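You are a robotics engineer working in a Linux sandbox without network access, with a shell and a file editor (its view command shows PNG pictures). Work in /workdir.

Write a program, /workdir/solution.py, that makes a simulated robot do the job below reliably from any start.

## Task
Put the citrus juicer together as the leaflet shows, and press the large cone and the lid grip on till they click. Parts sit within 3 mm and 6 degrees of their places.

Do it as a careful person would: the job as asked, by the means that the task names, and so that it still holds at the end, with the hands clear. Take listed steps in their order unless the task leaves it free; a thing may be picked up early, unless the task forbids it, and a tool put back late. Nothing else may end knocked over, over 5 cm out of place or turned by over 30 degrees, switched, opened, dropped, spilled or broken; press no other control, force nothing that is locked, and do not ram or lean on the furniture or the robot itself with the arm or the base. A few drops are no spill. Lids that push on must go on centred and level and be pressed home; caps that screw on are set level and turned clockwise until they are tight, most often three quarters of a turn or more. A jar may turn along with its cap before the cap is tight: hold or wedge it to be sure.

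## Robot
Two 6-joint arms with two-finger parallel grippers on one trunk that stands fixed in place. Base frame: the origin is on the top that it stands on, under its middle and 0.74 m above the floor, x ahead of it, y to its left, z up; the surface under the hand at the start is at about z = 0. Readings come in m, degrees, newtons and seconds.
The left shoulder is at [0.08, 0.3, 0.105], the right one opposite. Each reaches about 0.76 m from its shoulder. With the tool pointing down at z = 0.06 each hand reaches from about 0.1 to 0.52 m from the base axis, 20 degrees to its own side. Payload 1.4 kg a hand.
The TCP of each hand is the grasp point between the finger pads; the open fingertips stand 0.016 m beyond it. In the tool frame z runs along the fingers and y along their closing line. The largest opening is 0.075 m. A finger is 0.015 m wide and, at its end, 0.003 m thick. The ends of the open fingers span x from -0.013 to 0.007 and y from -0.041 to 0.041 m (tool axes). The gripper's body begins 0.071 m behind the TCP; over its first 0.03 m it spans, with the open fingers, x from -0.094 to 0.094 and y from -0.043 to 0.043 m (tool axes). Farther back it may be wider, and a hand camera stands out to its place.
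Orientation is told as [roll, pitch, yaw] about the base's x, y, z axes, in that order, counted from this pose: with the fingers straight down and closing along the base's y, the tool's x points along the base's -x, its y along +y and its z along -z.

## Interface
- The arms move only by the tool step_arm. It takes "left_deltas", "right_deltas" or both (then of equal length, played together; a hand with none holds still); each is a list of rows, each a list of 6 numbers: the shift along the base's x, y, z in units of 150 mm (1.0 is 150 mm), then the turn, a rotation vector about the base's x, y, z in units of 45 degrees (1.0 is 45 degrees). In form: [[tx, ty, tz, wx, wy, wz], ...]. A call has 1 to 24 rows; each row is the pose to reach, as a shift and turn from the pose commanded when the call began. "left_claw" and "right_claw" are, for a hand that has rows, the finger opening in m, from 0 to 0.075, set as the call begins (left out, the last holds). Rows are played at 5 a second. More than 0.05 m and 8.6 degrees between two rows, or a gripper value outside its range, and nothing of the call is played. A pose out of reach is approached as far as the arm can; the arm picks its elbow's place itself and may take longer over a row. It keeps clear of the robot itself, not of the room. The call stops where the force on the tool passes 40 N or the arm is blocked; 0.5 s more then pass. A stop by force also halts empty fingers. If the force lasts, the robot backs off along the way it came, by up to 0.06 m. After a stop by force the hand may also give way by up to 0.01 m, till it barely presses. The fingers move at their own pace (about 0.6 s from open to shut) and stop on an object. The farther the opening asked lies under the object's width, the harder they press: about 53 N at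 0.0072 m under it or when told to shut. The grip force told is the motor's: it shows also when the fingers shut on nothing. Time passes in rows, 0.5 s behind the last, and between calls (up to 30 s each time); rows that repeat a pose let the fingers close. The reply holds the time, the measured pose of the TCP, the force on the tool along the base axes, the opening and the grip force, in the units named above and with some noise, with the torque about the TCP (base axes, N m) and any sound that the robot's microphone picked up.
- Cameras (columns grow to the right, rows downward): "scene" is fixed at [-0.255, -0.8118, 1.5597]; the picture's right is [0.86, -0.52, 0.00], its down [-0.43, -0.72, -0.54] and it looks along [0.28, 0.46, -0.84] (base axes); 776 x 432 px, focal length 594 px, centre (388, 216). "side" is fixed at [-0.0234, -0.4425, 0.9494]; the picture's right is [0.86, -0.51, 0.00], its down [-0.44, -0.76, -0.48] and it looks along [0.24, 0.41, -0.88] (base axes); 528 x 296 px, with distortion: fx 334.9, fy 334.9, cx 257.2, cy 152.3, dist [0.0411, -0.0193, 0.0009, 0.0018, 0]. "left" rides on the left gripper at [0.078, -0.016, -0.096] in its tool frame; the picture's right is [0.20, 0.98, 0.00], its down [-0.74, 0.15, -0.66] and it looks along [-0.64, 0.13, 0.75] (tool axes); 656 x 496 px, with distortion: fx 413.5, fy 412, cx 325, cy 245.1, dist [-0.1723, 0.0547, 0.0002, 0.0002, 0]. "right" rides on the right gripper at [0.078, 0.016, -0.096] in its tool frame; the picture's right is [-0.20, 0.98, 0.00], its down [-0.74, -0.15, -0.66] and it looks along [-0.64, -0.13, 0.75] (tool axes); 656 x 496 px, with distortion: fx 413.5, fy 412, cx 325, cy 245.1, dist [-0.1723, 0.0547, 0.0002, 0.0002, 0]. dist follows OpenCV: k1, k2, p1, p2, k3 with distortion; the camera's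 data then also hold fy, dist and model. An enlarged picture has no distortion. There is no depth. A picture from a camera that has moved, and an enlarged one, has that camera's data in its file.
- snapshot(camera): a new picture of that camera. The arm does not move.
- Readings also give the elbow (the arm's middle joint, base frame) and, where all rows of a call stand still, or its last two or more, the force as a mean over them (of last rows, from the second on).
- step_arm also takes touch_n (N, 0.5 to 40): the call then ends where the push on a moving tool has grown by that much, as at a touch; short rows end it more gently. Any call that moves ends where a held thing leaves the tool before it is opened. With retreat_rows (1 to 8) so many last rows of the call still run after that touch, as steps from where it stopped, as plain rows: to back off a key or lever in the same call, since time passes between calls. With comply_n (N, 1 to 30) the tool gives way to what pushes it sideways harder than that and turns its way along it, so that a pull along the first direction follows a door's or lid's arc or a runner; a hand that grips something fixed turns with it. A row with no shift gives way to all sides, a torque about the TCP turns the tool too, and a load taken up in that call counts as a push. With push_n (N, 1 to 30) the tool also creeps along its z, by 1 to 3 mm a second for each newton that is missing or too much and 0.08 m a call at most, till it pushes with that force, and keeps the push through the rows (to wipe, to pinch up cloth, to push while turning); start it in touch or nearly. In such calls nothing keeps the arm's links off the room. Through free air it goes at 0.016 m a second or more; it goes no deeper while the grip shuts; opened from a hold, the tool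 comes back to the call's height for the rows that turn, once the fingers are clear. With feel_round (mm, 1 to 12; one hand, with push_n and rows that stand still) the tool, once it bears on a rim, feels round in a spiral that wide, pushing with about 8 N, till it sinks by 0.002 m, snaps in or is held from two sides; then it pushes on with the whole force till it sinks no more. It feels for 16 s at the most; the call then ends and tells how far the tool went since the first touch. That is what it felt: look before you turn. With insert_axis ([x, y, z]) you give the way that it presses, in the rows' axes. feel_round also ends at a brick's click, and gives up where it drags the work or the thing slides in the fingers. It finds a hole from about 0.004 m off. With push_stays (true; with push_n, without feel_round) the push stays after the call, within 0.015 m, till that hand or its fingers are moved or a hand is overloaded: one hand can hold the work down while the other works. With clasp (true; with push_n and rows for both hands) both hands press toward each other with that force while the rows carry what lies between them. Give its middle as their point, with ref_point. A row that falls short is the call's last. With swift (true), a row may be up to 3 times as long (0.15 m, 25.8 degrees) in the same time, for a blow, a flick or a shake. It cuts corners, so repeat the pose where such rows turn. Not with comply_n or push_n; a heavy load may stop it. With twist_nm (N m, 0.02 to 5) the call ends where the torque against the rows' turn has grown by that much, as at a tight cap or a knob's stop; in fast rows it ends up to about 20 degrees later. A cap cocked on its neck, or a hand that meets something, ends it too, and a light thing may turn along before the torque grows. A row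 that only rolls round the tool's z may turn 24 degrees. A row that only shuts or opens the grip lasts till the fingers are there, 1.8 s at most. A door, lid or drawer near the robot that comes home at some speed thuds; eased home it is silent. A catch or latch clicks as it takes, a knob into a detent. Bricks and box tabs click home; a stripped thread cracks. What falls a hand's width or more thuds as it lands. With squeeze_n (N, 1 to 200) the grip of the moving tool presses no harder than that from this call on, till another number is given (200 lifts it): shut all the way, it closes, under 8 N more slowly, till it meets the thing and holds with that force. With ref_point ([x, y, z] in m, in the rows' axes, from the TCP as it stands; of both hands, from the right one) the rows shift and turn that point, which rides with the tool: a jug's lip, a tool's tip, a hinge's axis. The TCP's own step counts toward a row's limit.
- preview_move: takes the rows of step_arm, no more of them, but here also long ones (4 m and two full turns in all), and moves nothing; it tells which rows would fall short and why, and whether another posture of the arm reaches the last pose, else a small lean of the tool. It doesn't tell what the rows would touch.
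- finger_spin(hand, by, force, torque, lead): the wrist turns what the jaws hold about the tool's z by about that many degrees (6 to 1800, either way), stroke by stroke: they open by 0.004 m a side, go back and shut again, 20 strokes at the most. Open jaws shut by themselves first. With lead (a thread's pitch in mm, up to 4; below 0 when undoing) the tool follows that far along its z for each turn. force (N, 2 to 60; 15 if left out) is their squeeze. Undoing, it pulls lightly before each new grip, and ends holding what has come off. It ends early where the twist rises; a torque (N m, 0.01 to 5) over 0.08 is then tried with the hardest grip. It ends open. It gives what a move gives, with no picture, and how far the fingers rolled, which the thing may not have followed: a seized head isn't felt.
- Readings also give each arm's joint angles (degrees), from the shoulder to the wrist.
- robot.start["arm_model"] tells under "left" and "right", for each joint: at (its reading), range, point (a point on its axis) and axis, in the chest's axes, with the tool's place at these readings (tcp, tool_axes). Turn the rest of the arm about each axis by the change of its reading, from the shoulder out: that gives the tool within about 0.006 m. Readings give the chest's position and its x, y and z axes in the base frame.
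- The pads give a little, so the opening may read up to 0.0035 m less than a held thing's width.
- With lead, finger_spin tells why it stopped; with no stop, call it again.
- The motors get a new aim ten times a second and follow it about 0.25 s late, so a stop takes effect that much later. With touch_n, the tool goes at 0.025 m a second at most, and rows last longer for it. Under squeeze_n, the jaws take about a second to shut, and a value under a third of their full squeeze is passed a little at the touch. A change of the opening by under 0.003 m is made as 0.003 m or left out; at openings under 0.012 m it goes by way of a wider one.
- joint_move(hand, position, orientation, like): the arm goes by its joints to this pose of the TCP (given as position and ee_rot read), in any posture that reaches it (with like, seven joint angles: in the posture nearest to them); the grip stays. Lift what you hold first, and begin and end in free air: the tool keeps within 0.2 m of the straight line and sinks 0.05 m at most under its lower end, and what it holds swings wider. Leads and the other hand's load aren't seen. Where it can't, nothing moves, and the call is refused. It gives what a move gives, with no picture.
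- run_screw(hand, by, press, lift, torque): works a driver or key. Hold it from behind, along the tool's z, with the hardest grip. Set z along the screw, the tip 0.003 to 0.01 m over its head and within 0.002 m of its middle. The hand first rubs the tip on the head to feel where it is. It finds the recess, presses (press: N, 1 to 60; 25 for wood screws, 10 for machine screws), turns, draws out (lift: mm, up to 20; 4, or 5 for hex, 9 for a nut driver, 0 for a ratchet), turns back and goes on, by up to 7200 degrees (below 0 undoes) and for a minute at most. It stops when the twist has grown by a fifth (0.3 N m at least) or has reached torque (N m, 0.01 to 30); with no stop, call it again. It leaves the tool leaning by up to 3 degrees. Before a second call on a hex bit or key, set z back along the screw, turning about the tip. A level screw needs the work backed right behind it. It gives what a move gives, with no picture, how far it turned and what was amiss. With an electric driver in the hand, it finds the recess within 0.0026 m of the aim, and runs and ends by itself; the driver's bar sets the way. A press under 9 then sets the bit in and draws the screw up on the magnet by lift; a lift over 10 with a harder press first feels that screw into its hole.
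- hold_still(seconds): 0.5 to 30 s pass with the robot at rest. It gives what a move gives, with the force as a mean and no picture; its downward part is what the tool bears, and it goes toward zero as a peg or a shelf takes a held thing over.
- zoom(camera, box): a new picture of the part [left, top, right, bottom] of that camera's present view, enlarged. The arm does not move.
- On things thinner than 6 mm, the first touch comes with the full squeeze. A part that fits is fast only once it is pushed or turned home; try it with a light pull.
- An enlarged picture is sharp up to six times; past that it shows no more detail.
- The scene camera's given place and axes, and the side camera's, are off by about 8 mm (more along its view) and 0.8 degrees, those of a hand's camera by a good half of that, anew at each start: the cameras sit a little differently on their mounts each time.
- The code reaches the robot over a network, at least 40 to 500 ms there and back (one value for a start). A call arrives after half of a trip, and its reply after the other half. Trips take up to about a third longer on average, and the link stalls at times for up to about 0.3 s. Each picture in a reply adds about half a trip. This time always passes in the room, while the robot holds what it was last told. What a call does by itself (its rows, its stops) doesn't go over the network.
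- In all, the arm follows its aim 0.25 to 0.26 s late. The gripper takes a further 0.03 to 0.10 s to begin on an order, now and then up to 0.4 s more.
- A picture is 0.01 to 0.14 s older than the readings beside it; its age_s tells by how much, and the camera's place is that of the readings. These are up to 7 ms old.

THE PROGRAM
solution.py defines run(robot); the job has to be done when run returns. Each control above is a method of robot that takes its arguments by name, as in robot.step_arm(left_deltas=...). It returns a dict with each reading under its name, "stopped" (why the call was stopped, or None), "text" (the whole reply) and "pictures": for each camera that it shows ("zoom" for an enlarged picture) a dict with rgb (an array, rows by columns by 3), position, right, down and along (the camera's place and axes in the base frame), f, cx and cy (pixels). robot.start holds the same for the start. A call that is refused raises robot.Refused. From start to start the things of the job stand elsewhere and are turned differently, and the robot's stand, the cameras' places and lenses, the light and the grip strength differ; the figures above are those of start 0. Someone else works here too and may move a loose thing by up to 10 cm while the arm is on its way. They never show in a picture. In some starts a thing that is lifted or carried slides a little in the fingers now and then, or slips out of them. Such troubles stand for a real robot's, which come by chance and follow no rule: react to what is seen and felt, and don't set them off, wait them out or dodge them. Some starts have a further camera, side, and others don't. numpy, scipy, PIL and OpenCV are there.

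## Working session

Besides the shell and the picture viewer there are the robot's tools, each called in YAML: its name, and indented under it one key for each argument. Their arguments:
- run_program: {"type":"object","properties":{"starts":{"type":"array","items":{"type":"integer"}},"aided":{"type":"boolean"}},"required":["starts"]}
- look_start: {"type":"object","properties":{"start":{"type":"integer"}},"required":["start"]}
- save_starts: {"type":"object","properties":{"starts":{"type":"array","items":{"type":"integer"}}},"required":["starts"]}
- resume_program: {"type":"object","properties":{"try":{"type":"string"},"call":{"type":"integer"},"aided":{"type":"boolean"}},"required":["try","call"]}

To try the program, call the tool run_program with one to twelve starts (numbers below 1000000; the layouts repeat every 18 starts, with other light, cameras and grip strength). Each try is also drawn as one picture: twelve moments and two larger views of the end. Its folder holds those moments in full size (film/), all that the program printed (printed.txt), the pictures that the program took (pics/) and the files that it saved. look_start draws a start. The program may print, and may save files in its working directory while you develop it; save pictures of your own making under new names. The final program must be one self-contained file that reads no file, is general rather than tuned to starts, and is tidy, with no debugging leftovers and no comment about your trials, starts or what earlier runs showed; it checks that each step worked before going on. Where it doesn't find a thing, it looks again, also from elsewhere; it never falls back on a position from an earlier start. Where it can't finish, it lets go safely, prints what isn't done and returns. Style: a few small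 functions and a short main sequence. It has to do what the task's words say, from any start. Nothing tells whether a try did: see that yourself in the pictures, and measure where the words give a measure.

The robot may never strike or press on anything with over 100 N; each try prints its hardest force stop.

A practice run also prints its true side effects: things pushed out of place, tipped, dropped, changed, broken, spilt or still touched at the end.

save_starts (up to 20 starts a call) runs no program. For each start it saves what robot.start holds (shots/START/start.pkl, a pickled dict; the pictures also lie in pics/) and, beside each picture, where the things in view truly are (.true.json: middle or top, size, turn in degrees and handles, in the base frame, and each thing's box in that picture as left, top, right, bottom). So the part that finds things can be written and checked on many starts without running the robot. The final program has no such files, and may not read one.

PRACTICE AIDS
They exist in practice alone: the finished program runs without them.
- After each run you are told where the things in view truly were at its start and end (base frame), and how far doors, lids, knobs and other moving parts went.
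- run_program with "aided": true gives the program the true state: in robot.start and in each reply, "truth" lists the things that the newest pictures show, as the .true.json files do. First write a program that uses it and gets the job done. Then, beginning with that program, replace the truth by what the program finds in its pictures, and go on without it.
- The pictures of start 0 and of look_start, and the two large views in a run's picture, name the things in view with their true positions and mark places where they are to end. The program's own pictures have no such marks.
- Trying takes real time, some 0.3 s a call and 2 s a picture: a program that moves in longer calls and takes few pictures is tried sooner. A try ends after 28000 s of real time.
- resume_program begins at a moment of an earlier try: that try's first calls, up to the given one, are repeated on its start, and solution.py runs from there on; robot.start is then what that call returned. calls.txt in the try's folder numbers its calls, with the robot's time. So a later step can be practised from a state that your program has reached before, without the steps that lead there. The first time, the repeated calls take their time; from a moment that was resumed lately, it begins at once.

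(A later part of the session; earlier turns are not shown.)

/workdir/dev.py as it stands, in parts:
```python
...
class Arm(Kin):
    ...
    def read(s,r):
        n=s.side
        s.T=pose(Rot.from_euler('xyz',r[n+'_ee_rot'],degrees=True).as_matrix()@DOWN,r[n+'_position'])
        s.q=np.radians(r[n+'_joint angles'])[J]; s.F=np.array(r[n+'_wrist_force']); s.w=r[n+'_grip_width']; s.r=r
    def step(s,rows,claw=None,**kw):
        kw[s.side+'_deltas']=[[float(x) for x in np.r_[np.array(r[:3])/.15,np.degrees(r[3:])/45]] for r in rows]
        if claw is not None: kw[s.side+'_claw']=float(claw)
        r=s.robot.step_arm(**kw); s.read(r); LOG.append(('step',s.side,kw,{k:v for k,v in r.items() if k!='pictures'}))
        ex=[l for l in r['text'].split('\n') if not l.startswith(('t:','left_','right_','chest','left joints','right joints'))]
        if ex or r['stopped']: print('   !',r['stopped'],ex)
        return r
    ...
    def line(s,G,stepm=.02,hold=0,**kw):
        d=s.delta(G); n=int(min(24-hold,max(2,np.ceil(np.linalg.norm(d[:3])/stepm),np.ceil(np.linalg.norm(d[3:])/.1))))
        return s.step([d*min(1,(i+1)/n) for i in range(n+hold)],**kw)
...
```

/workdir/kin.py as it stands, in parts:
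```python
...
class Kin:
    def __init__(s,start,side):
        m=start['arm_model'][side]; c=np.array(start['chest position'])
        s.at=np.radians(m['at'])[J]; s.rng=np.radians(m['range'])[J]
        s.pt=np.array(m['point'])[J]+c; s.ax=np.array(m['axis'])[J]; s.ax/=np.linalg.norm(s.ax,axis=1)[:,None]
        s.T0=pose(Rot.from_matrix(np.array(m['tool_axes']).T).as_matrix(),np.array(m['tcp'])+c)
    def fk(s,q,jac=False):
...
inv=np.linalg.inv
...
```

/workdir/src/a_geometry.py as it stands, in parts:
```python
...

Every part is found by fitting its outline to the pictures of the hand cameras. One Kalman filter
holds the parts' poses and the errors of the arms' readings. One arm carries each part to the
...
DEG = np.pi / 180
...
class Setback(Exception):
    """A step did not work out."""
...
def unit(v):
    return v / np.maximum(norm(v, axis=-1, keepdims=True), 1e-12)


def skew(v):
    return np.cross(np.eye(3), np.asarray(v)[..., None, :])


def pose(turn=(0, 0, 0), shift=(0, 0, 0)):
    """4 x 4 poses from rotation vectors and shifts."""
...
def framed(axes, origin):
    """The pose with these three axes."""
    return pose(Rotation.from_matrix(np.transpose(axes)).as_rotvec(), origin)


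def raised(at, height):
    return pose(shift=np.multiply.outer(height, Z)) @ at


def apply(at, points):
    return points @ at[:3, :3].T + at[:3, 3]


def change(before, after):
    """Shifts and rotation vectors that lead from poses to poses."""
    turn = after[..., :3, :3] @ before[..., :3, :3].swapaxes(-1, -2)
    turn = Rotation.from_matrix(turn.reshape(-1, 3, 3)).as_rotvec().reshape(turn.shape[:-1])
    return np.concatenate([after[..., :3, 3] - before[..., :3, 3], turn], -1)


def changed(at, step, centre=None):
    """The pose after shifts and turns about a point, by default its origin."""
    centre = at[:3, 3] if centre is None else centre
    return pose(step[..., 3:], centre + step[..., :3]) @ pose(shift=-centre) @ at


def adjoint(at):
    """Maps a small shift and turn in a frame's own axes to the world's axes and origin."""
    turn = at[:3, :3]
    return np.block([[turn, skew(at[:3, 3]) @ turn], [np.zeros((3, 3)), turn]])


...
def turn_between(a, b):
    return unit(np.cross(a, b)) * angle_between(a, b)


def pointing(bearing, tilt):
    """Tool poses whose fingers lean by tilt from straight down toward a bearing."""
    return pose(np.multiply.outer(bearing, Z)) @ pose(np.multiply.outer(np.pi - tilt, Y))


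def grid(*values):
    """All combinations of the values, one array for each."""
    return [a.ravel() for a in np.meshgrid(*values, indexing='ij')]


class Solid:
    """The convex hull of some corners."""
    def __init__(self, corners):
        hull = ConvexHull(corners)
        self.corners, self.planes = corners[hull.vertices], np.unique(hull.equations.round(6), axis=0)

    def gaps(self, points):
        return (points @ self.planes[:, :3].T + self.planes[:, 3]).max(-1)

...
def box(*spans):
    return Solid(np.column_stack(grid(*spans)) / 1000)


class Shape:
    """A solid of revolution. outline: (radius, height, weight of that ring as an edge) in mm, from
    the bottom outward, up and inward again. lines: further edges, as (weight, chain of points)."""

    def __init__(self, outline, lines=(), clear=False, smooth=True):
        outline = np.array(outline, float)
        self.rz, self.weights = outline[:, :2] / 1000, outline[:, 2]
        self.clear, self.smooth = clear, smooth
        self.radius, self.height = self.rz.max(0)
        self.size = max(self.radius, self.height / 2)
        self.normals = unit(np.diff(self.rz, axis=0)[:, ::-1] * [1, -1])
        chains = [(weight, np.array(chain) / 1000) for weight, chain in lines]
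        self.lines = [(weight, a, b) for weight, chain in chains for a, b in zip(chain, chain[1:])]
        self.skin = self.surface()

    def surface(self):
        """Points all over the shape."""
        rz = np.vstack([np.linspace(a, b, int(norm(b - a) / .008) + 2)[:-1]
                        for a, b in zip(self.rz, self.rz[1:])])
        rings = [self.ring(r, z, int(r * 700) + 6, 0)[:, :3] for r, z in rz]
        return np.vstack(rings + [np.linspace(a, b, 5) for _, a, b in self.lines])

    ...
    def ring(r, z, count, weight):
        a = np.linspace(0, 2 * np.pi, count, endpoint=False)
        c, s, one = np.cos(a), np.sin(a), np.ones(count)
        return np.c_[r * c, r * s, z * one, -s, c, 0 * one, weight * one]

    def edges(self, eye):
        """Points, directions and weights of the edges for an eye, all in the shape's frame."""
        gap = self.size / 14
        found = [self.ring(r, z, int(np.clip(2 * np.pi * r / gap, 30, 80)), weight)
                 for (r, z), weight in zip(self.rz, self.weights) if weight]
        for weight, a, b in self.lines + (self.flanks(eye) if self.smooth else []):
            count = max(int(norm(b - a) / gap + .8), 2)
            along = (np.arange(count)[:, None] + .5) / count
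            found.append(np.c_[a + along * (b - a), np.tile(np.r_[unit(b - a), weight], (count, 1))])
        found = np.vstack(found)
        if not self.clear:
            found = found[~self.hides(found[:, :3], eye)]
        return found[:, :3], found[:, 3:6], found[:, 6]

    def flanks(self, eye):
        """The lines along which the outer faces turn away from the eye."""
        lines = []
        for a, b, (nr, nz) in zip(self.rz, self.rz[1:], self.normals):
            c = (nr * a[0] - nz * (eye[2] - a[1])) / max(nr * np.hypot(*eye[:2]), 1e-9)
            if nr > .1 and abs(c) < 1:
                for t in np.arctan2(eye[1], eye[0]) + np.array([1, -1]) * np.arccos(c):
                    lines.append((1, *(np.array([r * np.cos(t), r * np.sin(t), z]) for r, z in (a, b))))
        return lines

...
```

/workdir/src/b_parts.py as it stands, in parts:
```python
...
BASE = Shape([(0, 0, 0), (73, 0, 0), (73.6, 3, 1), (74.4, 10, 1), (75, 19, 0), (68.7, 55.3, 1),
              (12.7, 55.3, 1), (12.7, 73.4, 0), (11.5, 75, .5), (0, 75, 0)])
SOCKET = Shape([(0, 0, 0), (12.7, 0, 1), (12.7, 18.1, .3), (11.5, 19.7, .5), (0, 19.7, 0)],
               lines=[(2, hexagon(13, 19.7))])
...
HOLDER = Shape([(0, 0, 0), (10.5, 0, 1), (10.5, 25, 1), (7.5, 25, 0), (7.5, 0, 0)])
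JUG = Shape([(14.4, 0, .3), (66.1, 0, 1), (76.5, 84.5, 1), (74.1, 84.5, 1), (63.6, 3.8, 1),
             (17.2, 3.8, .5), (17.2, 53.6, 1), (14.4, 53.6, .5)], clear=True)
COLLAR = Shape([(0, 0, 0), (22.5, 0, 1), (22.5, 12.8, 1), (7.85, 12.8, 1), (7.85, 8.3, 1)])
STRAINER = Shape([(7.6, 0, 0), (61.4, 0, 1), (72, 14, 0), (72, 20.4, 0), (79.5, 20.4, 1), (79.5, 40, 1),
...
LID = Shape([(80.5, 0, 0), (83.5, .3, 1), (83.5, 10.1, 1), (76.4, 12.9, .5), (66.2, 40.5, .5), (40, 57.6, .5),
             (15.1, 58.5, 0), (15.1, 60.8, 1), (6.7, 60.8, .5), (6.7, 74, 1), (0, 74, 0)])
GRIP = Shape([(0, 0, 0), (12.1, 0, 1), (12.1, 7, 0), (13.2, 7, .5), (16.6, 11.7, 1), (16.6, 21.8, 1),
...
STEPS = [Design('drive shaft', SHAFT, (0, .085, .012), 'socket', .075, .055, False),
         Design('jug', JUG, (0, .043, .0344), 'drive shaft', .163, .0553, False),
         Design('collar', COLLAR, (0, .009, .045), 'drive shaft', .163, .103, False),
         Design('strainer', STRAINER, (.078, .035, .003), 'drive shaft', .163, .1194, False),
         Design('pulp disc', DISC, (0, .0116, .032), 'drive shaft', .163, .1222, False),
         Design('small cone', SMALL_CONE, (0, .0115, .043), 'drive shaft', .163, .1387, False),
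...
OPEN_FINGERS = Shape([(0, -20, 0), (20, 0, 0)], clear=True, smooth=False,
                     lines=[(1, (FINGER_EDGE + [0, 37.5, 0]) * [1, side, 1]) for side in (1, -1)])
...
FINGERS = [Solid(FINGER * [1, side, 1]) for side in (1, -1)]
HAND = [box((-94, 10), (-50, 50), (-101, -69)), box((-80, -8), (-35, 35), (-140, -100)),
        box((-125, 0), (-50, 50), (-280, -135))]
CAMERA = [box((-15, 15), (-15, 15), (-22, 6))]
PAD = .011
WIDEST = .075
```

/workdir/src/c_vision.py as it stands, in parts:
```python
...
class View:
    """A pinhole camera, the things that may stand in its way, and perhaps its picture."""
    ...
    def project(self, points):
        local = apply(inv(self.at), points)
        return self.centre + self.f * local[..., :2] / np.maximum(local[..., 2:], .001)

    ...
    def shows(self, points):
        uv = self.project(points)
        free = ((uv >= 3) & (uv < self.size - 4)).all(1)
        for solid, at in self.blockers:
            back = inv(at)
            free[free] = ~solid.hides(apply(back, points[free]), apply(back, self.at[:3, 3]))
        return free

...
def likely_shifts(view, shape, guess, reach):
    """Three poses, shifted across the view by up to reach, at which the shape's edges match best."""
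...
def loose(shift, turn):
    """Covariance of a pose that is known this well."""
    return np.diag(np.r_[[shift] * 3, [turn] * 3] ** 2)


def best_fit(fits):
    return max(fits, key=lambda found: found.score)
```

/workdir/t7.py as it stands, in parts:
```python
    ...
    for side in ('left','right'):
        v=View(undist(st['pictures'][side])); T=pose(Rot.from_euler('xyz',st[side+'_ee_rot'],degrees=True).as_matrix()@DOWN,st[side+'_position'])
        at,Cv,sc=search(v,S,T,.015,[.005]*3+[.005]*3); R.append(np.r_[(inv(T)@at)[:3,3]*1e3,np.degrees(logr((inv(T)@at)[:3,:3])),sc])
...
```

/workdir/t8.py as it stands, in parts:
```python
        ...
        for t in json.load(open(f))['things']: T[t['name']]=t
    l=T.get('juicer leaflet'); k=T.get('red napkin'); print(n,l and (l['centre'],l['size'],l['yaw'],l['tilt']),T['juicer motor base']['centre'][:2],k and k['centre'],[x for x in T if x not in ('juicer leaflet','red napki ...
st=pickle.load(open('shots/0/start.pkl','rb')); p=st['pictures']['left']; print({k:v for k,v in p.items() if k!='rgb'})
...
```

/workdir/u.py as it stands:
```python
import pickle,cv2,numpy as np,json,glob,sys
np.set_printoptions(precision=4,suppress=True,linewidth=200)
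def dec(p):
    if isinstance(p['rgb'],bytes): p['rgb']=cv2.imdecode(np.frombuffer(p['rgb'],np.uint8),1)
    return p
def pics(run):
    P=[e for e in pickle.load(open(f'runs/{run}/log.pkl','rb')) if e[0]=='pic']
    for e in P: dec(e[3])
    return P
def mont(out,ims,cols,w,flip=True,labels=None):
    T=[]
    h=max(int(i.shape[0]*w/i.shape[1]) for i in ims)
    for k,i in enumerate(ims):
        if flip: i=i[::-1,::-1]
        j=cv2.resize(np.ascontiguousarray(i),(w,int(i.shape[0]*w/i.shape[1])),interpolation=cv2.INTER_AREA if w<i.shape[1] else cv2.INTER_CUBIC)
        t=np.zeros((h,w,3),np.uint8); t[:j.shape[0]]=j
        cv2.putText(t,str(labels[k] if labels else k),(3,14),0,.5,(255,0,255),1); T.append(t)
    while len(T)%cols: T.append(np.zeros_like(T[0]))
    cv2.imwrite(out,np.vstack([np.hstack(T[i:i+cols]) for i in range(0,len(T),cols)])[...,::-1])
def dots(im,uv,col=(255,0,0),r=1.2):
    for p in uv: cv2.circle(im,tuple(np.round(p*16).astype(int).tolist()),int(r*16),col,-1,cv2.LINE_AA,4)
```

```bash
cd /workdir/src; cat > d_belief.py <<'E'
# ---------------------------------------------------------------- what is known

class Belief:
    """A Kalman filter over the errors of all poses. An owner's sway is the Jacobian of its pose."""

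    def __init__(self):
        self.cov, self.owners = np.zeros((0, 0)), []

    def enrol(self, owner, spread):
        owner.slots = len(self.cov) + np.arange(len(spread))
        self.cov = block_diag(self.cov, np.diag(np.square(spread)))
        self.owners.append(owner)

    def widen(self, slots, spread, keep=1.):
        self.cov[slots] *= keep
        self.cov[:, slots] *= keep
        self.cov[slots, slots] += np.square(spread)

    def surprise(self, jacobian, miss, noise):
        return miss @ np.linalg.solve(jacobian @ self.cov @ jacobian.T + noise, miss)

    def update(self, jacobian, miss, noise):
        total = jacobian @ self.cov @ jacobian.T + noise
        gain = np.linalg.solve(total, jacobian @ self.cov).T
        self.cov -= gain @ total @ gain.T
        self.cov = (self.cov + self.cov.T) / 2
        for owner in self.owners:
            owner.correct(gain[owner.slots] @ miss)


class Part:
    """A shape whose pose is known relative to its carrier: an arm, a part, or None for the table."""

    def __init__(self, belief, name, shape, design=None, carrier=None, local=None):
        self.belief, self.name, self.shape, self.design = belief, name, shape, design
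        self.carrier, self.local = carrier, local
        belief.enrol(self, np.full(6, 2e-4))

    @property
    def known(self):
        return self.local is not None and (not isinstance(self.carrier, Part) or self.carrier.known)

    def place(self):
        return self.carrier.place() @ self.local if self.carrier else self.local

    def middle(self):
        return self.shape.middle(self.place())

    def sway(self):
        sway = self.carrier.sway() if self.carrier else np.zeros((6, len(self.belief.cov)))
        sway[:, self.slots] += adjoint(self.place())
        return sway

    def correct(self, step):
        if self.local is not None:
            self.local = self.local @ pose(step[3:], step[:3])

    def put(self, at):
        self.local = inv(self.carrier.place()) @ at if self.carrier else at

    def unsettle(self, shift, turn, keep=1.):
        self.belief.widen(self.slots, [shift] * 3 + [turn] * 3, keep)

    def hand_to(self, carrier):
        """From now on it moves with another carrier."""
        at, before = self.place(), self.sway()
        self.carrier = carrier
        self.put(at)
        transfer = np.eye(len(self.belief.cov))
        transfer[self.slots] += adjoint(inv(at)) @ (before - self.sway())
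        self.belief.cov = transfer @ self.belief.cov @ transfer.T

    def stands_at(self, height):
        """Tell the belief that it stands upright at this height."""
        at = self.place()
        jacobian = (adjoint(pose(shift=-at[:3, 3])) @ self.sway())[2:5]
        miss = np.r_[height - at[2, 3], turn_between(at[:3, 2], Z)[:2]]
        self.belief.update(jacobian, miss, np.diag([3e-4, .001, .001]) ** 2)


E
cat > e_arm.py <<'E'
# ---------------------------------------------------------------- the arms

JOINTS = [0, 1, 3, 4, 5, 6]
FRICTION = np.array([.35, .9, .9, .7, .85, .65]) * DEG
SLACK = np.array([.12, .12, .15, .25, .25, .25]) * DEG
ELBOW_STRAIGHT = 20 * DEG


class Chain:
    """The kinematics of an arm as its readings have them."""

    def __init__(self, start, side):
        model, chest = start['arm_model'][side], framed(start['chest axes'], start['chest position'])
        self.zero, self.limits = np.radians(model['at'])[JOINTS], np.radians(model['range'])[JOINTS]
        self.limits[2, 0] = ELBOW_STRAIGHT
        self.points = apply(chest, np.array(model['point'])[JOINTS])
        self.axes = unit(np.array(model['axis'])[JOINTS]) @ chest[:3, :3].T
        self.tool = chest @ framed(model['tool_axes'], model['tcp'])
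        self.screws = np.zeros((6, 4, 4))
        self.screws[:, :3, :3], self.screws[:, :3, 3] = skew(self.axes), np.cross(self.points, self.axes)

    def forward(self, joints):
        """Tool poses, joint axes and joint places."""
        angles = (joints - self.zero)[..., None, None]
        links = np.eye(4) + np.sin(angles) * self.screws + (1 - np.cos(angles)) * (self.screws @ self.screws)
        for i in range(1, 6):
            links[..., i, :, :] = links[..., i - 1, :, :] @ links[..., i, :, :]
        axes, points = ((links[..., :3, :3] @ v[..., None])[..., 0] for v in (self.axes, self.points))
        return links[..., 5, :, :] @ self.tool, axes, points + links[..., :3, 3]

    def solve(self, goals, seed=None):
        """Joint angles for tool poses, and how far they are from their limits (-1: out of reach)."""
        joints = np.tile(self.zero if seed is None else seed, goals.shape[:-2] + (1,))
        if seed is None:
            wrist = goals[..., :3, 3] - .16 * goals[..., :3, 2] - self.points[0]
            joints[..., 0] = np.arctan2(wrist[..., 1], wrist[..., 0]) * self.axes[0, 2]
        for _ in range(16):
            at, axes, points = self.forward(joints)
            miss = change(at, goals) * [1, 1, 1, .2, .2, .2]
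            if abs(miss).max() < 2e-5:
                break
            pull = np.concatenate([np.cross(axes, at[..., None, :3, 3] - points), .2 * axes], -1)
            step = np.linalg.solve(pull @ pull.swapaxes(-1, -2) + 1e-5 * np.eye(6), pull @ miss[..., None])[..., 0]
            step /= np.maximum(1, 2 * abs(step).max(-1, keepdims=True))
            joints = np.clip(joints + step, *self.limits.T)
        room = np.minimum(joints - self.limits[:, 0], self.limits[:, 1] - joints).min(-1)
        return joints, np.where(norm(miss, axis=-1) < .001, room, -1)


class Arm:
    """An arm with its hand camera. Its true pose is its reading with the errors of its stand and
    its joints, which the belief estimates along with the camera's place on the hand."""

    def __init__(self, cell, side):
        start = cell.robot.start
        self.cell, self.side, self.chain = cell, side, Chain(start, side)
        self.shoulder = self.chain.points[0]
        self.stand, self.offsets, self.slack, self.lead = np.eye(4), np.zeros(6), np.zeros(6), np.zeros(6)
        self.joints, self.load, self.lens = self.chain.zero, None, start['pictures'][side]
        cell.belief.enrol(self, np.r_[[.004] * 3, [.01] * 3, [.012] * 3, [.04] * 3, SLACK,
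                                      .0045, .0045, .007, [.008] * 3])
        self.read(start)
        self.eye = inv(self.place()) @ framed([self.lens[k] for k in ('right', 'down', 'along')], self.lens['position'])
        self.fingers = Part(cell.belief, 'fingers', OPEN_FINGERS, carrier=self, local=np.eye(4))

    def read(self, reply):
        turn = Rotation.from_euler('xyz', reply[self.side + '_ee_rot'], degrees=True).as_rotvec()
        at = pose(turn, reply[self.side + '_position']) @ pointing(0, 0)
        joints = self.chain.solve(at, np.radians(reply[self.side + '_joint angles'])[JOINTS])[0]
        keep = np.exp(-max(norm(joints - self.joints) - .002, 0) / .4)
        self.cell.belief.widen(self.slots[12:18], SLACK * np.sqrt(1 - keep ** 2), keep)
        self.joints, self.slack = joints, self.slack * keep
        self.opening = reply[self.side + '_grip_width']

    def posture(self, joints):
        """True tool pose, joint axes and joint places for these readings."""
        at, axes, points = self.chain.forward(joints + self.offsets + self.slack)
        return self.stand @ at, axes @ self.stand[:3, :3].T, apply(self.stand, points)

    def place(self):
        return self.posture(self.joints)[0]

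    def solve(self, goals, near=False):
        """Readings that bring the tool truly to these poses, and their room to the limits."""
        error = self.offsets + self.slack
        joints, room = self.chain.solve(inv(self.stand) @ goals, self.joints + error if near else None)
        return joints - error, room - abs(error[2])

    def sway(self):
        _, axes, points = self.posture(self.joints)
        turns = np.c_[np.cross(points, axes), axes].T
        sway = np.zeros((6, len(self.cell.belief.cov)))
        sway[:, self.slots[:18]] = np.hstack([adjoint(pose(shift=self.shoulder)), turns, turns])
        return sway

    def correct(self, step):
        self.stand = changed(self.stand, step[:6], self.shoulder)
        self.offsets, self.slack = self.offsets + step[6:12], self.slack + step[12:18]
        self.eye = self.eye @ pose(step[21:], step[18:21])

    def bearing(self, point):
        return np.arctan2(*(point - self.shoulder)[1::-1])

    def solids(self, opening):
        """Fingers, hand and camera, each with its pose in the tool's frame."""
        fingers = [(finger, pose(shift=Y * side * opening / 2)) for finger, side in zip(FINGERS, (1, -1))]
        return fingers + [(solid, np.eye(4)) for solid in HAND] + [(CAMERA, self.eye)]

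    # Moving

    def play(self, path, opening=None, **options):
        """Follow a path of readings, each joint aimed past it by what its friction holds back.
        Tells why the arm stopped, if it did."""
        aims = [self.joints + self.lead]
        for step, joints in zip(np.diff([self.joints, *path], axis=0), path):
            self.lead = np.clip(self.lead + 12 * step, -FRICTION, FRICTION)
            aims.append(joints + self.lead)
        aims = self.chain.forward(np.array(aims))[0]
        if opening is not None:
            options[self.side + '_claw'] = float(np.clip(opening, 0, WIDEST))
        for first in range(0, len(path), 24):
            rows = change(aims[first], aims[first + 1:first + 25]) / np.repeat([.15, 45 * DEG], 3)
            reply = self.cell.call('step_arm', **{self.side + '_deltas': rows.tolist()}, **options)
            if reply['stopped']:
                return reply['stopped']
        return None

    def glide(self, goal, stride=.012, **options):
        """Move the tool in a straight line."""
        step = change(self.place(), goal)
        count = int(max(norm(step[:3]) / stride, norm(step[3:]) / (3 * DEG))) + 2
        path, room = self.solve(changed(self.place(), np.outer(np.arange(1, count + 1) / count, step)), near=True)
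        if room[-1] < -.5:
            raise Setback('a pose is out of reach')
        return self.play(path, **options)

    def settle(self, goal, within, **options):
        """Glide to a pose and correct what the joints' friction leaves."""
        for _ in range(4):
            miss = change(self.place(), goal)
            if norm(miss[:3]) < within and norm(miss[3:]) < DEG:
                break
            stop = self.glide(goal, **options)
            if stop:
                return stop
        return None

    def grip(self, opening):
        return self.play([self.joints] * 5, opening)

    # Seeing

    def view(self, tool, opening):
        """What the camera would see from a tool pose."""
        size = np.array(self.lens['rgb'].shape[1::-1])
        view = View(tool @ self.eye, .87 * self.lens['f'], size / 2, size)
        view.blockers = [(solid, tool @ at) for solid, at in self.solids(opening)[:3]]
        return view

    def picture(self, points=None):
        """A picture without distortion, enlarged to these points."""
        size = np.array(self.lens['rgb'].shape[1::-1])
        low, high = np.zeros(2), size
        if points is not None:
            local = apply(inv(self.place() @ self.eye), points)
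            ray = np.clip(local[:, :2] / np.maximum(local[:, 2:], .01), -1, 1)
            r2, (k1, k2) = (ray ** 2).sum(1, keepdims=True), self.lens['dist'][:2]
            uv = ray * (1 + k1 * r2 + k2 * r2 ** 2) * self.lens['f'] + [self.lens['cx'], self.lens['cy']]
            half = size / 2 * np.clip((np.ptp(uv, axis=0) / size).max(), 1 / 6, 1)
            centre = np.clip((uv.min(0) + uv.max(0)) / 2, half, size - half)
            low, high = centre - half, centre + half
        shot = self.cell.call('zoom', camera=self.side, box=[int(v) for v in (*low, *high)])['pictures']['zoom']
        return View(self.place() @ self.eye, shot['f'], (shot['cx'] - .5, shot['cy'] - .5),
                    shot['rgb'].shape[1::-1], shot['rgb'])

    def aim(self, view, part):
        """Bring a view's pose and blockers up to date for a look at a part."""
        view.at = self.place() @ self.eye
        view.blockers = [] if part is self.fingers else \
            self.view(self.place(), self.opening).blockers + self.cell.blockers(self, part)

    def jacobian(self, part):
        """How the errors shift and turn a part as this camera sees it."""
        sway = part.sway() - self.sway()
        sway[:, self.slots[18:]] -= adjoint(self.place() @ self.eye)
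        return adjoint(pose(shift=-part.middle())) @ sway

    def doubt(self, part):
        jacobian = self.jacobian(part)
        return jacobian @ self.cell.belief.cov @ jacobian.T

    def look(self, part, reach=0.):
        """Measure a part in a close picture; if it is not where expected, seek it within reach."""
        margin = .006 + 3 * np.sqrt(np.diag(self.doubt(part))[:3].max()) + reach / 2
        corners = np.column_stack(grid(*[(-margin, margin)] * 3))
        view = self.picture((apply(part.place(), part.shape.skin[::5])[:, None] + corners).reshape(-1, 3))
        return self.measure(view, part, reach)

    def measure(self, view, part, reach=0.):
        self.aim(view, part)
        shape, guess, doubt = part.shape, part.place(), 3 * self.doubt(part) + loose(.001, DEG)
        spread = np.sqrt(np.diag(doubt)[:3].max())
        found = fit(view, shape, guess, doubt)
        if spread > .008 or (reach and found.score < shape.sure + .15):
            guesses = likely_shifts(view, shape, guess, max(reach, 2 * spread))
            found = best_fit([found] + [fit(view, shape, at, loose(.006, 6 * DEG)) for at in guesses])
        return self.absorb(part, found)

    def absorb(self, part, found):
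        """Let a fit correct the belief, if it is good enough to be the part."""
        if found.score < part.shape.sure:
            return False
        middle = part.shape.middle(found.at)
        miss = np.r_[middle - part.middle(), change(part.place(), found.at)[3:]]
        ray = middle - (self.place() @ self.eye)[:3, 3]
        noise = found.cov + loose(2.5e-4, .4 * DEG) + block_diag(np.outer(ray, ray) * .007 ** 2, np.zeros((3, 3)))
        if not part.shape.keyed:
            noise[3:, 3:] += np.outer(found.at[:3, 2], found.at[:3, 2])
        if self.cell.belief.surprise(self.jacobian(part), miss, noise) > 20:
            part.unsettle(norm(miss[:3]), norm(miss[3:]))
        self.cell.belief.update(self.jacobian(part), miss, noise)
        return True

    def find_turn(self, part, period):
        """Find how a part is turned about its axis."""
        view = self.picture(apply(part.place(), part.shape.skin) * 1.)
        self.aim(view, part)
        doubt, axis = 3 * self.doubt(part) + loose(.001, DEG), part.place()[:3, 2]
        doubt[3:, 3:] += np.outer(axis, axis) * (5 * DEG) ** 2
        found = best_fit(fit(view, part.shape, part.place() @ pose(Z * turn), doubt)
                         for turn in np.arange(0, period, 10 * DEG))
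        if found.score >= part.shape.sure:
            part.local = part.local @ pose(Z * change(np.eye(4), inv(part.place()) @ found.at)[5])
            self.cell.belief.widen(part.slots[5:], .2, 0)
        return self.absorb(part, found)


E
cat > f_plan.py <<'E'
# ---------------------------------------------------------------- the cell, and planning in it

BOARD = .008
PERCHES = np.radians([(0, -12, 78, 92, 90, 0), (0, 2, 72, 62, 90, 0)])


class Cell:
    """The robot and the parts."""

    def __init__(self, robot):
        self.robot, self.belief = robot, Belief()
        self.arms = [Arm(self, 'left'), Arm(self, 'right')]
        self.base = Part(self.belief, 'motor base', BASE)
        self.steps = [Part(self.belief, design.name, design.shape, design) for design in STEPS]
        self.shaft, self.jug = self.steps[:2]
        self.socket = Part(self.belief, 'socket', SOCKET, carrier=self.base, local=raised(np.eye(4), .0553))
        self.handle = Part(self.belief, 'handle', HANDLE, carrier=self.jug)
        self.holder = Part(self.belief, 'holder', HOLDER)
        self.parts = [self.base, *self.steps, self.socket, self.handle, self.holder]
        self.stack = [self.base]

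    def call(self, control, **arguments):
        try:
            reply = getattr(self.robot, control)(**arguments)
        except self.robot.Refused as refusal:
            raise Setback(str(refusal)) from None
        for arm in self.arms:
            arm.read(reply)
        return reply

    def other(self, arm):
        return self.arms[arm is self.arms[0]]

    def host(self, part):
        return next(p for p in self.parts if p.name == part.design.host)

    def blockers(self, arm, part):
        """The other hand and the parts that may hide a part from an arm's camera."""
        other = self.other(arm)
        hand = [(solid, other.place() @ at) for solid, at in other.solids(other.opening)]
        return hand + [(p.shape, p.place()) for p in [self.base, *self.steps, self.holder]
                       if p.known and p is not part and not p.shape.clear
                       and not (part is self.socket and p is self.base)]


class Room:
    """The free room for an arm. Parts that it works on may come closer; so may a load's foot."""

    def __init__(self, arm, close=(), absent=(), alone=False):
        cell, self.arm = arm.cell, arm
        known = [p for p in cell.parts if p.known]
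        carried = [p for p in known if arm in (p.carrier, getattr(p.carrier, 'carrier', None))]
        self.load = [(p.shape.hull, inv(arm.place()) @ p.place()) for p in carried if p not in absent]
        clouds = [(apply(p.place(), p.shape.skin), .01 * (p in close)) for p in known
                  if p not in carried and p not in absent]
        post = np.mean([a.shoulder for a in cell.arms], 0) * [0, 1, 0] - .03 * X
        clouds.append((apply(pose(shift=post), POST.skin), 0))
        if not alone:
            other = cell.other(arm)
            tool, _, joints = other.posture(other.joints)
            clouds += [(apply(tool @ at, solid.skin), -.01) for solid, at in other.solids(other.opening)]
            clouds.append((np.linspace(joints[:3], joints[1:4], 10).reshape(-1, 3), -.05))
        self.points = np.vstack([points for points, _ in clouds])
        self.spare = np.concatenate([np.full(len(points), spare) for points, spare in clouds])
        self.front = max([p.middle()[0] + p.shape.radius for p in known if p not in carried] + [.48])

    def clearance(self, joints, opening, floor=BOARD):
        """The least gap between the arm and anything else. floor: how low the fingers may come."""
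        tool, _, pivots = self.arm.posture(joints)
        near = norm(self.points - apply(tool, -.08 * Z), axis=1) < .26
        gaps = []
        for i, (solid, at) in enumerate(self.arm.solids(opening) + self.load):
            corners = apply(tool @ at, solid.corners)
            gaps += [(solid.gaps(apply(inv(tool @ at), self.points[near])) + self.spare[near]).min(initial=1),
                     corners[:, 2].min() - (floor if i < 2 else BOARD),
                     (self.front + .03 + .35 * corners[:, 2] - corners[:, 0]).min()]
        for a, b in zip(pivots[1:3], pivots[2:4]):
            along = np.clip((self.points - a) @ (b - a) / norm(b - a) ** 2, 0, 1)
            gaps.append((norm(self.points - a - along[:, None] * (b - a), axis=1) + self.spare).min() - .035)
        return min(gaps)


def sweep(arm, start, end):
    """A gentle path in the joints from one posture to another."""
    poses = arm.chain.forward(np.linspace(start, end, 11))[0]
    steps = change(poses[:-1], poses[1:])
    count = int(16 * max(norm(steps[:, :3], axis=1).max() / .04, norm(steps[:, 3:], axis=1).max() / (6 * DEG))) + 3
    return start + np.outer(1 - np.cos(np.pi * np.arange(1, count + 1) / count), end - start) / 2


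def perch(style, heading):
    return np.r_[heading, PERCHES[style, 1:]]


def travel(arm, goal, opening=None):
    """Go to a posture by the first way that is free: directly or by raised postures."""
    room, start = Room(arm), arm.joints
    width = max(arm.opening, opening or 0)
    wanted = min(.025, room.clearance(start, width), room.clearance(goal, width)) - .002
    headings = [[(start[0] + goal[0]) / 2], [start[0]], [goal[0]], [start[0], goal[0]]]
    ways = [[]] + [[perch(style, h) for h in stops] for stops in headings for style in range(len(PERCHES))]
    best, best_gap = None, -np.inf
    for way in ways:
        stops = [start, *way, goal]
        path = np.vstack([sweep(arm, a, b) for a, b in zip(stops, stops[1:])])
        gap = min(room.clearance(joints, width) for joints in path)
        if gap > best_gap + .002:
            best, best_gap = path, gap
        if gap >= wanted:
            break
    if best_gap < min(wanted, .005):
        raise Setback('no way is free')
    stop = arm.play(best, opening)
    if stop:
        raise Setback(stop)


def park(arm):
    goal = perch(0, np.sign(arm.shoulder[1]) * arm.chain.axes[0, 2] * 25 * DEG)
    if norm(arm.joints - goal) > .15:
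        travel(arm, goal, None if arm.load else WIDEST)


def view_from(arm, points, part=None, slope=45 * DEG, distance=.28, aside=0., clear=.03):
    """Go where the camera shows these points, as near as may be to the wished slope, distance and
    bearing of its look. Tells whether there is such a place."""
    target, room = points.mean(0), Room(arm)
    sight = unit(arm.eye[:3, 2] - .33 * arm.eye[:3, 1])
    turn, tilt, length = grid(np.arange(-60, 61, 15) * DEG, np.arange(-20, 66, 10) * DEG,
                              distance * np.array([.8, 1, 1.2, 1.45, 1.75]))
    tools = pointing(arm.bearing(target) + turn, tilt)
    tools[:, :3, 3] = target - (tools[:, :3, :3] @ (arm.eye[:3, 3] + np.outer(length, sight))[..., None])[..., 0]
    joints, leeway = arm.solve(tools)
    cost = abs(np.arcsin(-tools[:, 2, :3] @ sight) - slope) + abs(np.log(length / distance)) + .5 * abs(turn - aside)
    blockers, best, best_cost = arm.cell.blockers(arm, part), None, np.inf
    for i in np.argsort(cost):
        if cost[i] < best_cost and leeway[i] > 6 * DEG and room.clearance(joints[i], WIDEST, .05) > clear:
            view = arm.view(tools[i], WIDEST)
            view.blockers += blockers
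            total = cost[i] + 2 * (1 - view.shows(points).mean())
            if total < best_cost:
                best, best_cost = joints[i], total
    if best is not None:
        travel(arm, best, WIDEST)
    return best is not None


def inspect(arm, part, **wishes):
    return view_from(arm, apply(part.place(), part.shape.skin[::7]), part, **wishes)


LEANS = np.arange(-180, 180, 5) * DEG


def span(part):
    """How wide the fingers open to take a part."""
    return min(part.design.pinch[2] + .02, WIDEST)


def grasps(part, spins):
    """Tool poses in a part's frame: for each side and lean, at each spin about its axis."""
    radius, height, _ = part.design.pinch
    side, lean, spin = grid([1, -1] if radius else [0], LEANS, spins)
    pads = pose(np.outer(spin, Z)) @ pose(shift=np.outer(side * radius, Y) + height * Z)
    return (pads @ pointing(0, lean) @ pose(shift=-PAD * Z)).reshape(-1, len(spins), 4, 4)


def ratings(room, part, at, rise, spins):
    """For each side and lean: how well the arm holds the part at this pose and rise above it
    (0: not at all, 1: easily), and the best tool pose."""
    arm, tools = room.arm, at @ grasps(part, spins)
    floor = apply(at, part.shape.skin)[:, 2].min() - .012
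    rating = np.zeros(tools.shape[:2])
    tried = np.argwhere((tools[..., 2, 2] < -.15) & (abs(tools[..., 2, 1]) < .45))
    joints, leeway = arm.solve(raised(tools[tuple(tried.T)][:, None], np.array([0, rise])))
    ease = np.minimum(leeway.min(1) / (15 * DEG), 1) - .06 * norm(joints[:, 0, 4:] - [np.pi / 2, 0], axis=1)
    for k in np.argsort(-ease):
        if ease[k] > max(rating[tried[k, 0]].max(), .1):
            gap = min(room.clearance(q, span(part), floor) for q in joints[k])
            rating[tuple(tried[k])] = max(min(ease[k], ease[k] * gap / .012), 0)
    return rating.max(1), tools[np.arange(len(tools)), rating.argmax(1)]


E
python - <<'E'
import re
s=open('a_geometry.py').read()
s=s.replace('''        self.corners, self.planes = corners[hull.vertices], np.unique(hull.equations.round(6), axis=0)
''','''        self.corners, self.planes = corners[hull.vertices], np.unique(hull.equations.round(6), axis=0)
        shares = np.array([(i, j, 4 - i - j) for i in range(5) for j in range(5 - i)]) / 4
        self.skin = np.unique((shares @ corners[hull.simplices]).reshape(-1, 3).round(4), axis=0)
''')
s=s.replace('''    the bottom outward, up and inward again. lines: further edges, as (weight, chain of points)."""

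    def __init__(self, outline, lines=(), clear=False, smooth=True):''','''    the bottom outward, up and inward again. lines: further edges, as (weight, chain of points).
    sure: the least share of its edges that a picture of it shows. tube: its lines are this thick."""

    def __init__(self, outline, lines=(), sure=.5, clear=False, smooth=True, tube=0):''')
s=s.replace('''self.clear, self.smooth = clear, smooth''','''self.sure, self.clear, self.smooth, self.tube, self.keyed = sure, clear, smooth, tube / 1000, bool(lines)''')
s=s.replace('''        self.skin = self.surface()
''','''        self.skin = self.surface()
        ways = np.vstack([self.ring(1, z, 12, 0)[:, :3] for z in (-3, 0, 3)])
        self.hull = Solid(self.skin[(self.skin @ ways.T).argmax(0)])
''')
s=s.replace('''        return np.vstack(rings + [np.linspace(a, b, 5) for _, a, b in self.lines])''','''        lines = [np.linspace(a, b, 5) + way * self.tube / 2 for _, a, b in self.lines for way in (X, Y, Z, -Y, -Z)]
        return np.vstack(lines or rings) if self.tube else np.vstack(rings)''')
s=s.replace('''        for weight, a, b in self.lines + (self.flanks(eye) if self.smooth else []):''','''        for weight, a, b in self.straight_edges(eye):''')
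s=s.replace('''    def flanks(self, eye):
        """The lines along which the outer faces turn away from the eye."""
        lines = []
''','''    def straight_edges(self, eye):
        """Its lines, and those along which its outer faces turn away from the eye."""
        if self.tube:
            return [(weight, *(np.array([a, b]) + side * self.tube * unit(np.cross(b - a, eye - a))))
                    for weight, a, b in self.lines for side in (.5, -.5)]
        lines = list(self.lines)
''').replace("if nr > .1 and abs(c) < 1:","if self.smooth and nr > .1 and abs(c) < 1:")
open('a_geometry.py','w').write(s)
s=open('b_parts.py').read()
s=s.replace("COLLAR =","""HANDLE = Shape([(0, 0, 0), (60, 84, 0)], clear=True, tube=11,
               lines=[(1, [(77, 0, 71), (98, 0, 71), (108, 0, 60), (103, 0, 32), (92, 0, 23), (71, 0, 23)])])
COLLAR =""").replace("(14.4, 53.6, .5)], clear=True)","(14.4, 53.6, .5)], sure=.35, clear=True)").replace("(6.7, 74, 1), (0, 74, 0)])","(6.7, 74, 1), (0, 74, 0)], sure=.4, clear=True)")
s=s.replace("CAMERA = [box((-15, 15), (-15, 15), (-22, 6))]","CAMERA = box((-15, 15), (-15, 15), (-22, 6))\nPOST = Shape([(0, 0, 0), (50, 0, 0), (30, 100, 0), (30, 500, 0)])")
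open('b_parts.py','w').write(s)
E
cd ..; cat > t9.py <<'E'
from u import *
import time
for f in sorted(glob.glob('src/[a-f]_*.py')): exec(open(f).read())
class R: start=pickle.load(open('shots/0/start.pkl','rb'))
c=Cell(R); a=c.arms[0]
for s in (0,1):
    T=a.posture(perch(s,0))[0]; print(T[:3,3]-[.06,.3,0],np.degrees(np.arccos(-T[2,2])),a.posture(perch(s,0))[2])
ims=[]
P=pics('007_start15')
for i,he in ((0,[6.95,.77,-5.9]),(14,[1.38,.15,6.35]),(21,[1.38,.15,6.35]),(22,[1.38,.15,6.35])):
    e=P[i]; p=e[3]; v=View(framed([p[k] for k in ('right','down','along')],p['position'])@pose(shift=np.array(he)/1e3),p['f'],(p['cx']-.5,p['cy']-.5),(656,502),p['rgb'])
    im=(255*(p['rgb']/255.)**.6).astype(np.uint8)
    for s,at in a.solids(e[6])[:3]: dots(im,np.clip(v.project(apply(e[4]@at,s.skin)),-99,2000),(0,255,0))
    ims.append(im)
mont('v/a.png',ims[:2],2,600)
E
python t9.py
```

```text
[ 0.2139 -0.0001  0.2785] 22.006456809711743 [[0.0601 0.2999 0.0642]
 [0.0801 0.2999 0.1051]
 [0.0252 0.2999 0.3633]
 [0.2246 0.2999 0.5178]
 [0.2889 0.2999 0.464 ]
 [0.2655 0.2999 0.4164]]
[ 0.3836 -0.0001  0.2908] 44.00645673669942 [[0.0601 0.2999 0.0642]
 [0.0801 0.2999 0.1051]
 [0.0893 0.2999 0.3689]
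 [0.3082 0.2999 0.4941]
 [0.388  0.2999 0.4684]
 [0.3842 0.2999 0.4155]]
```

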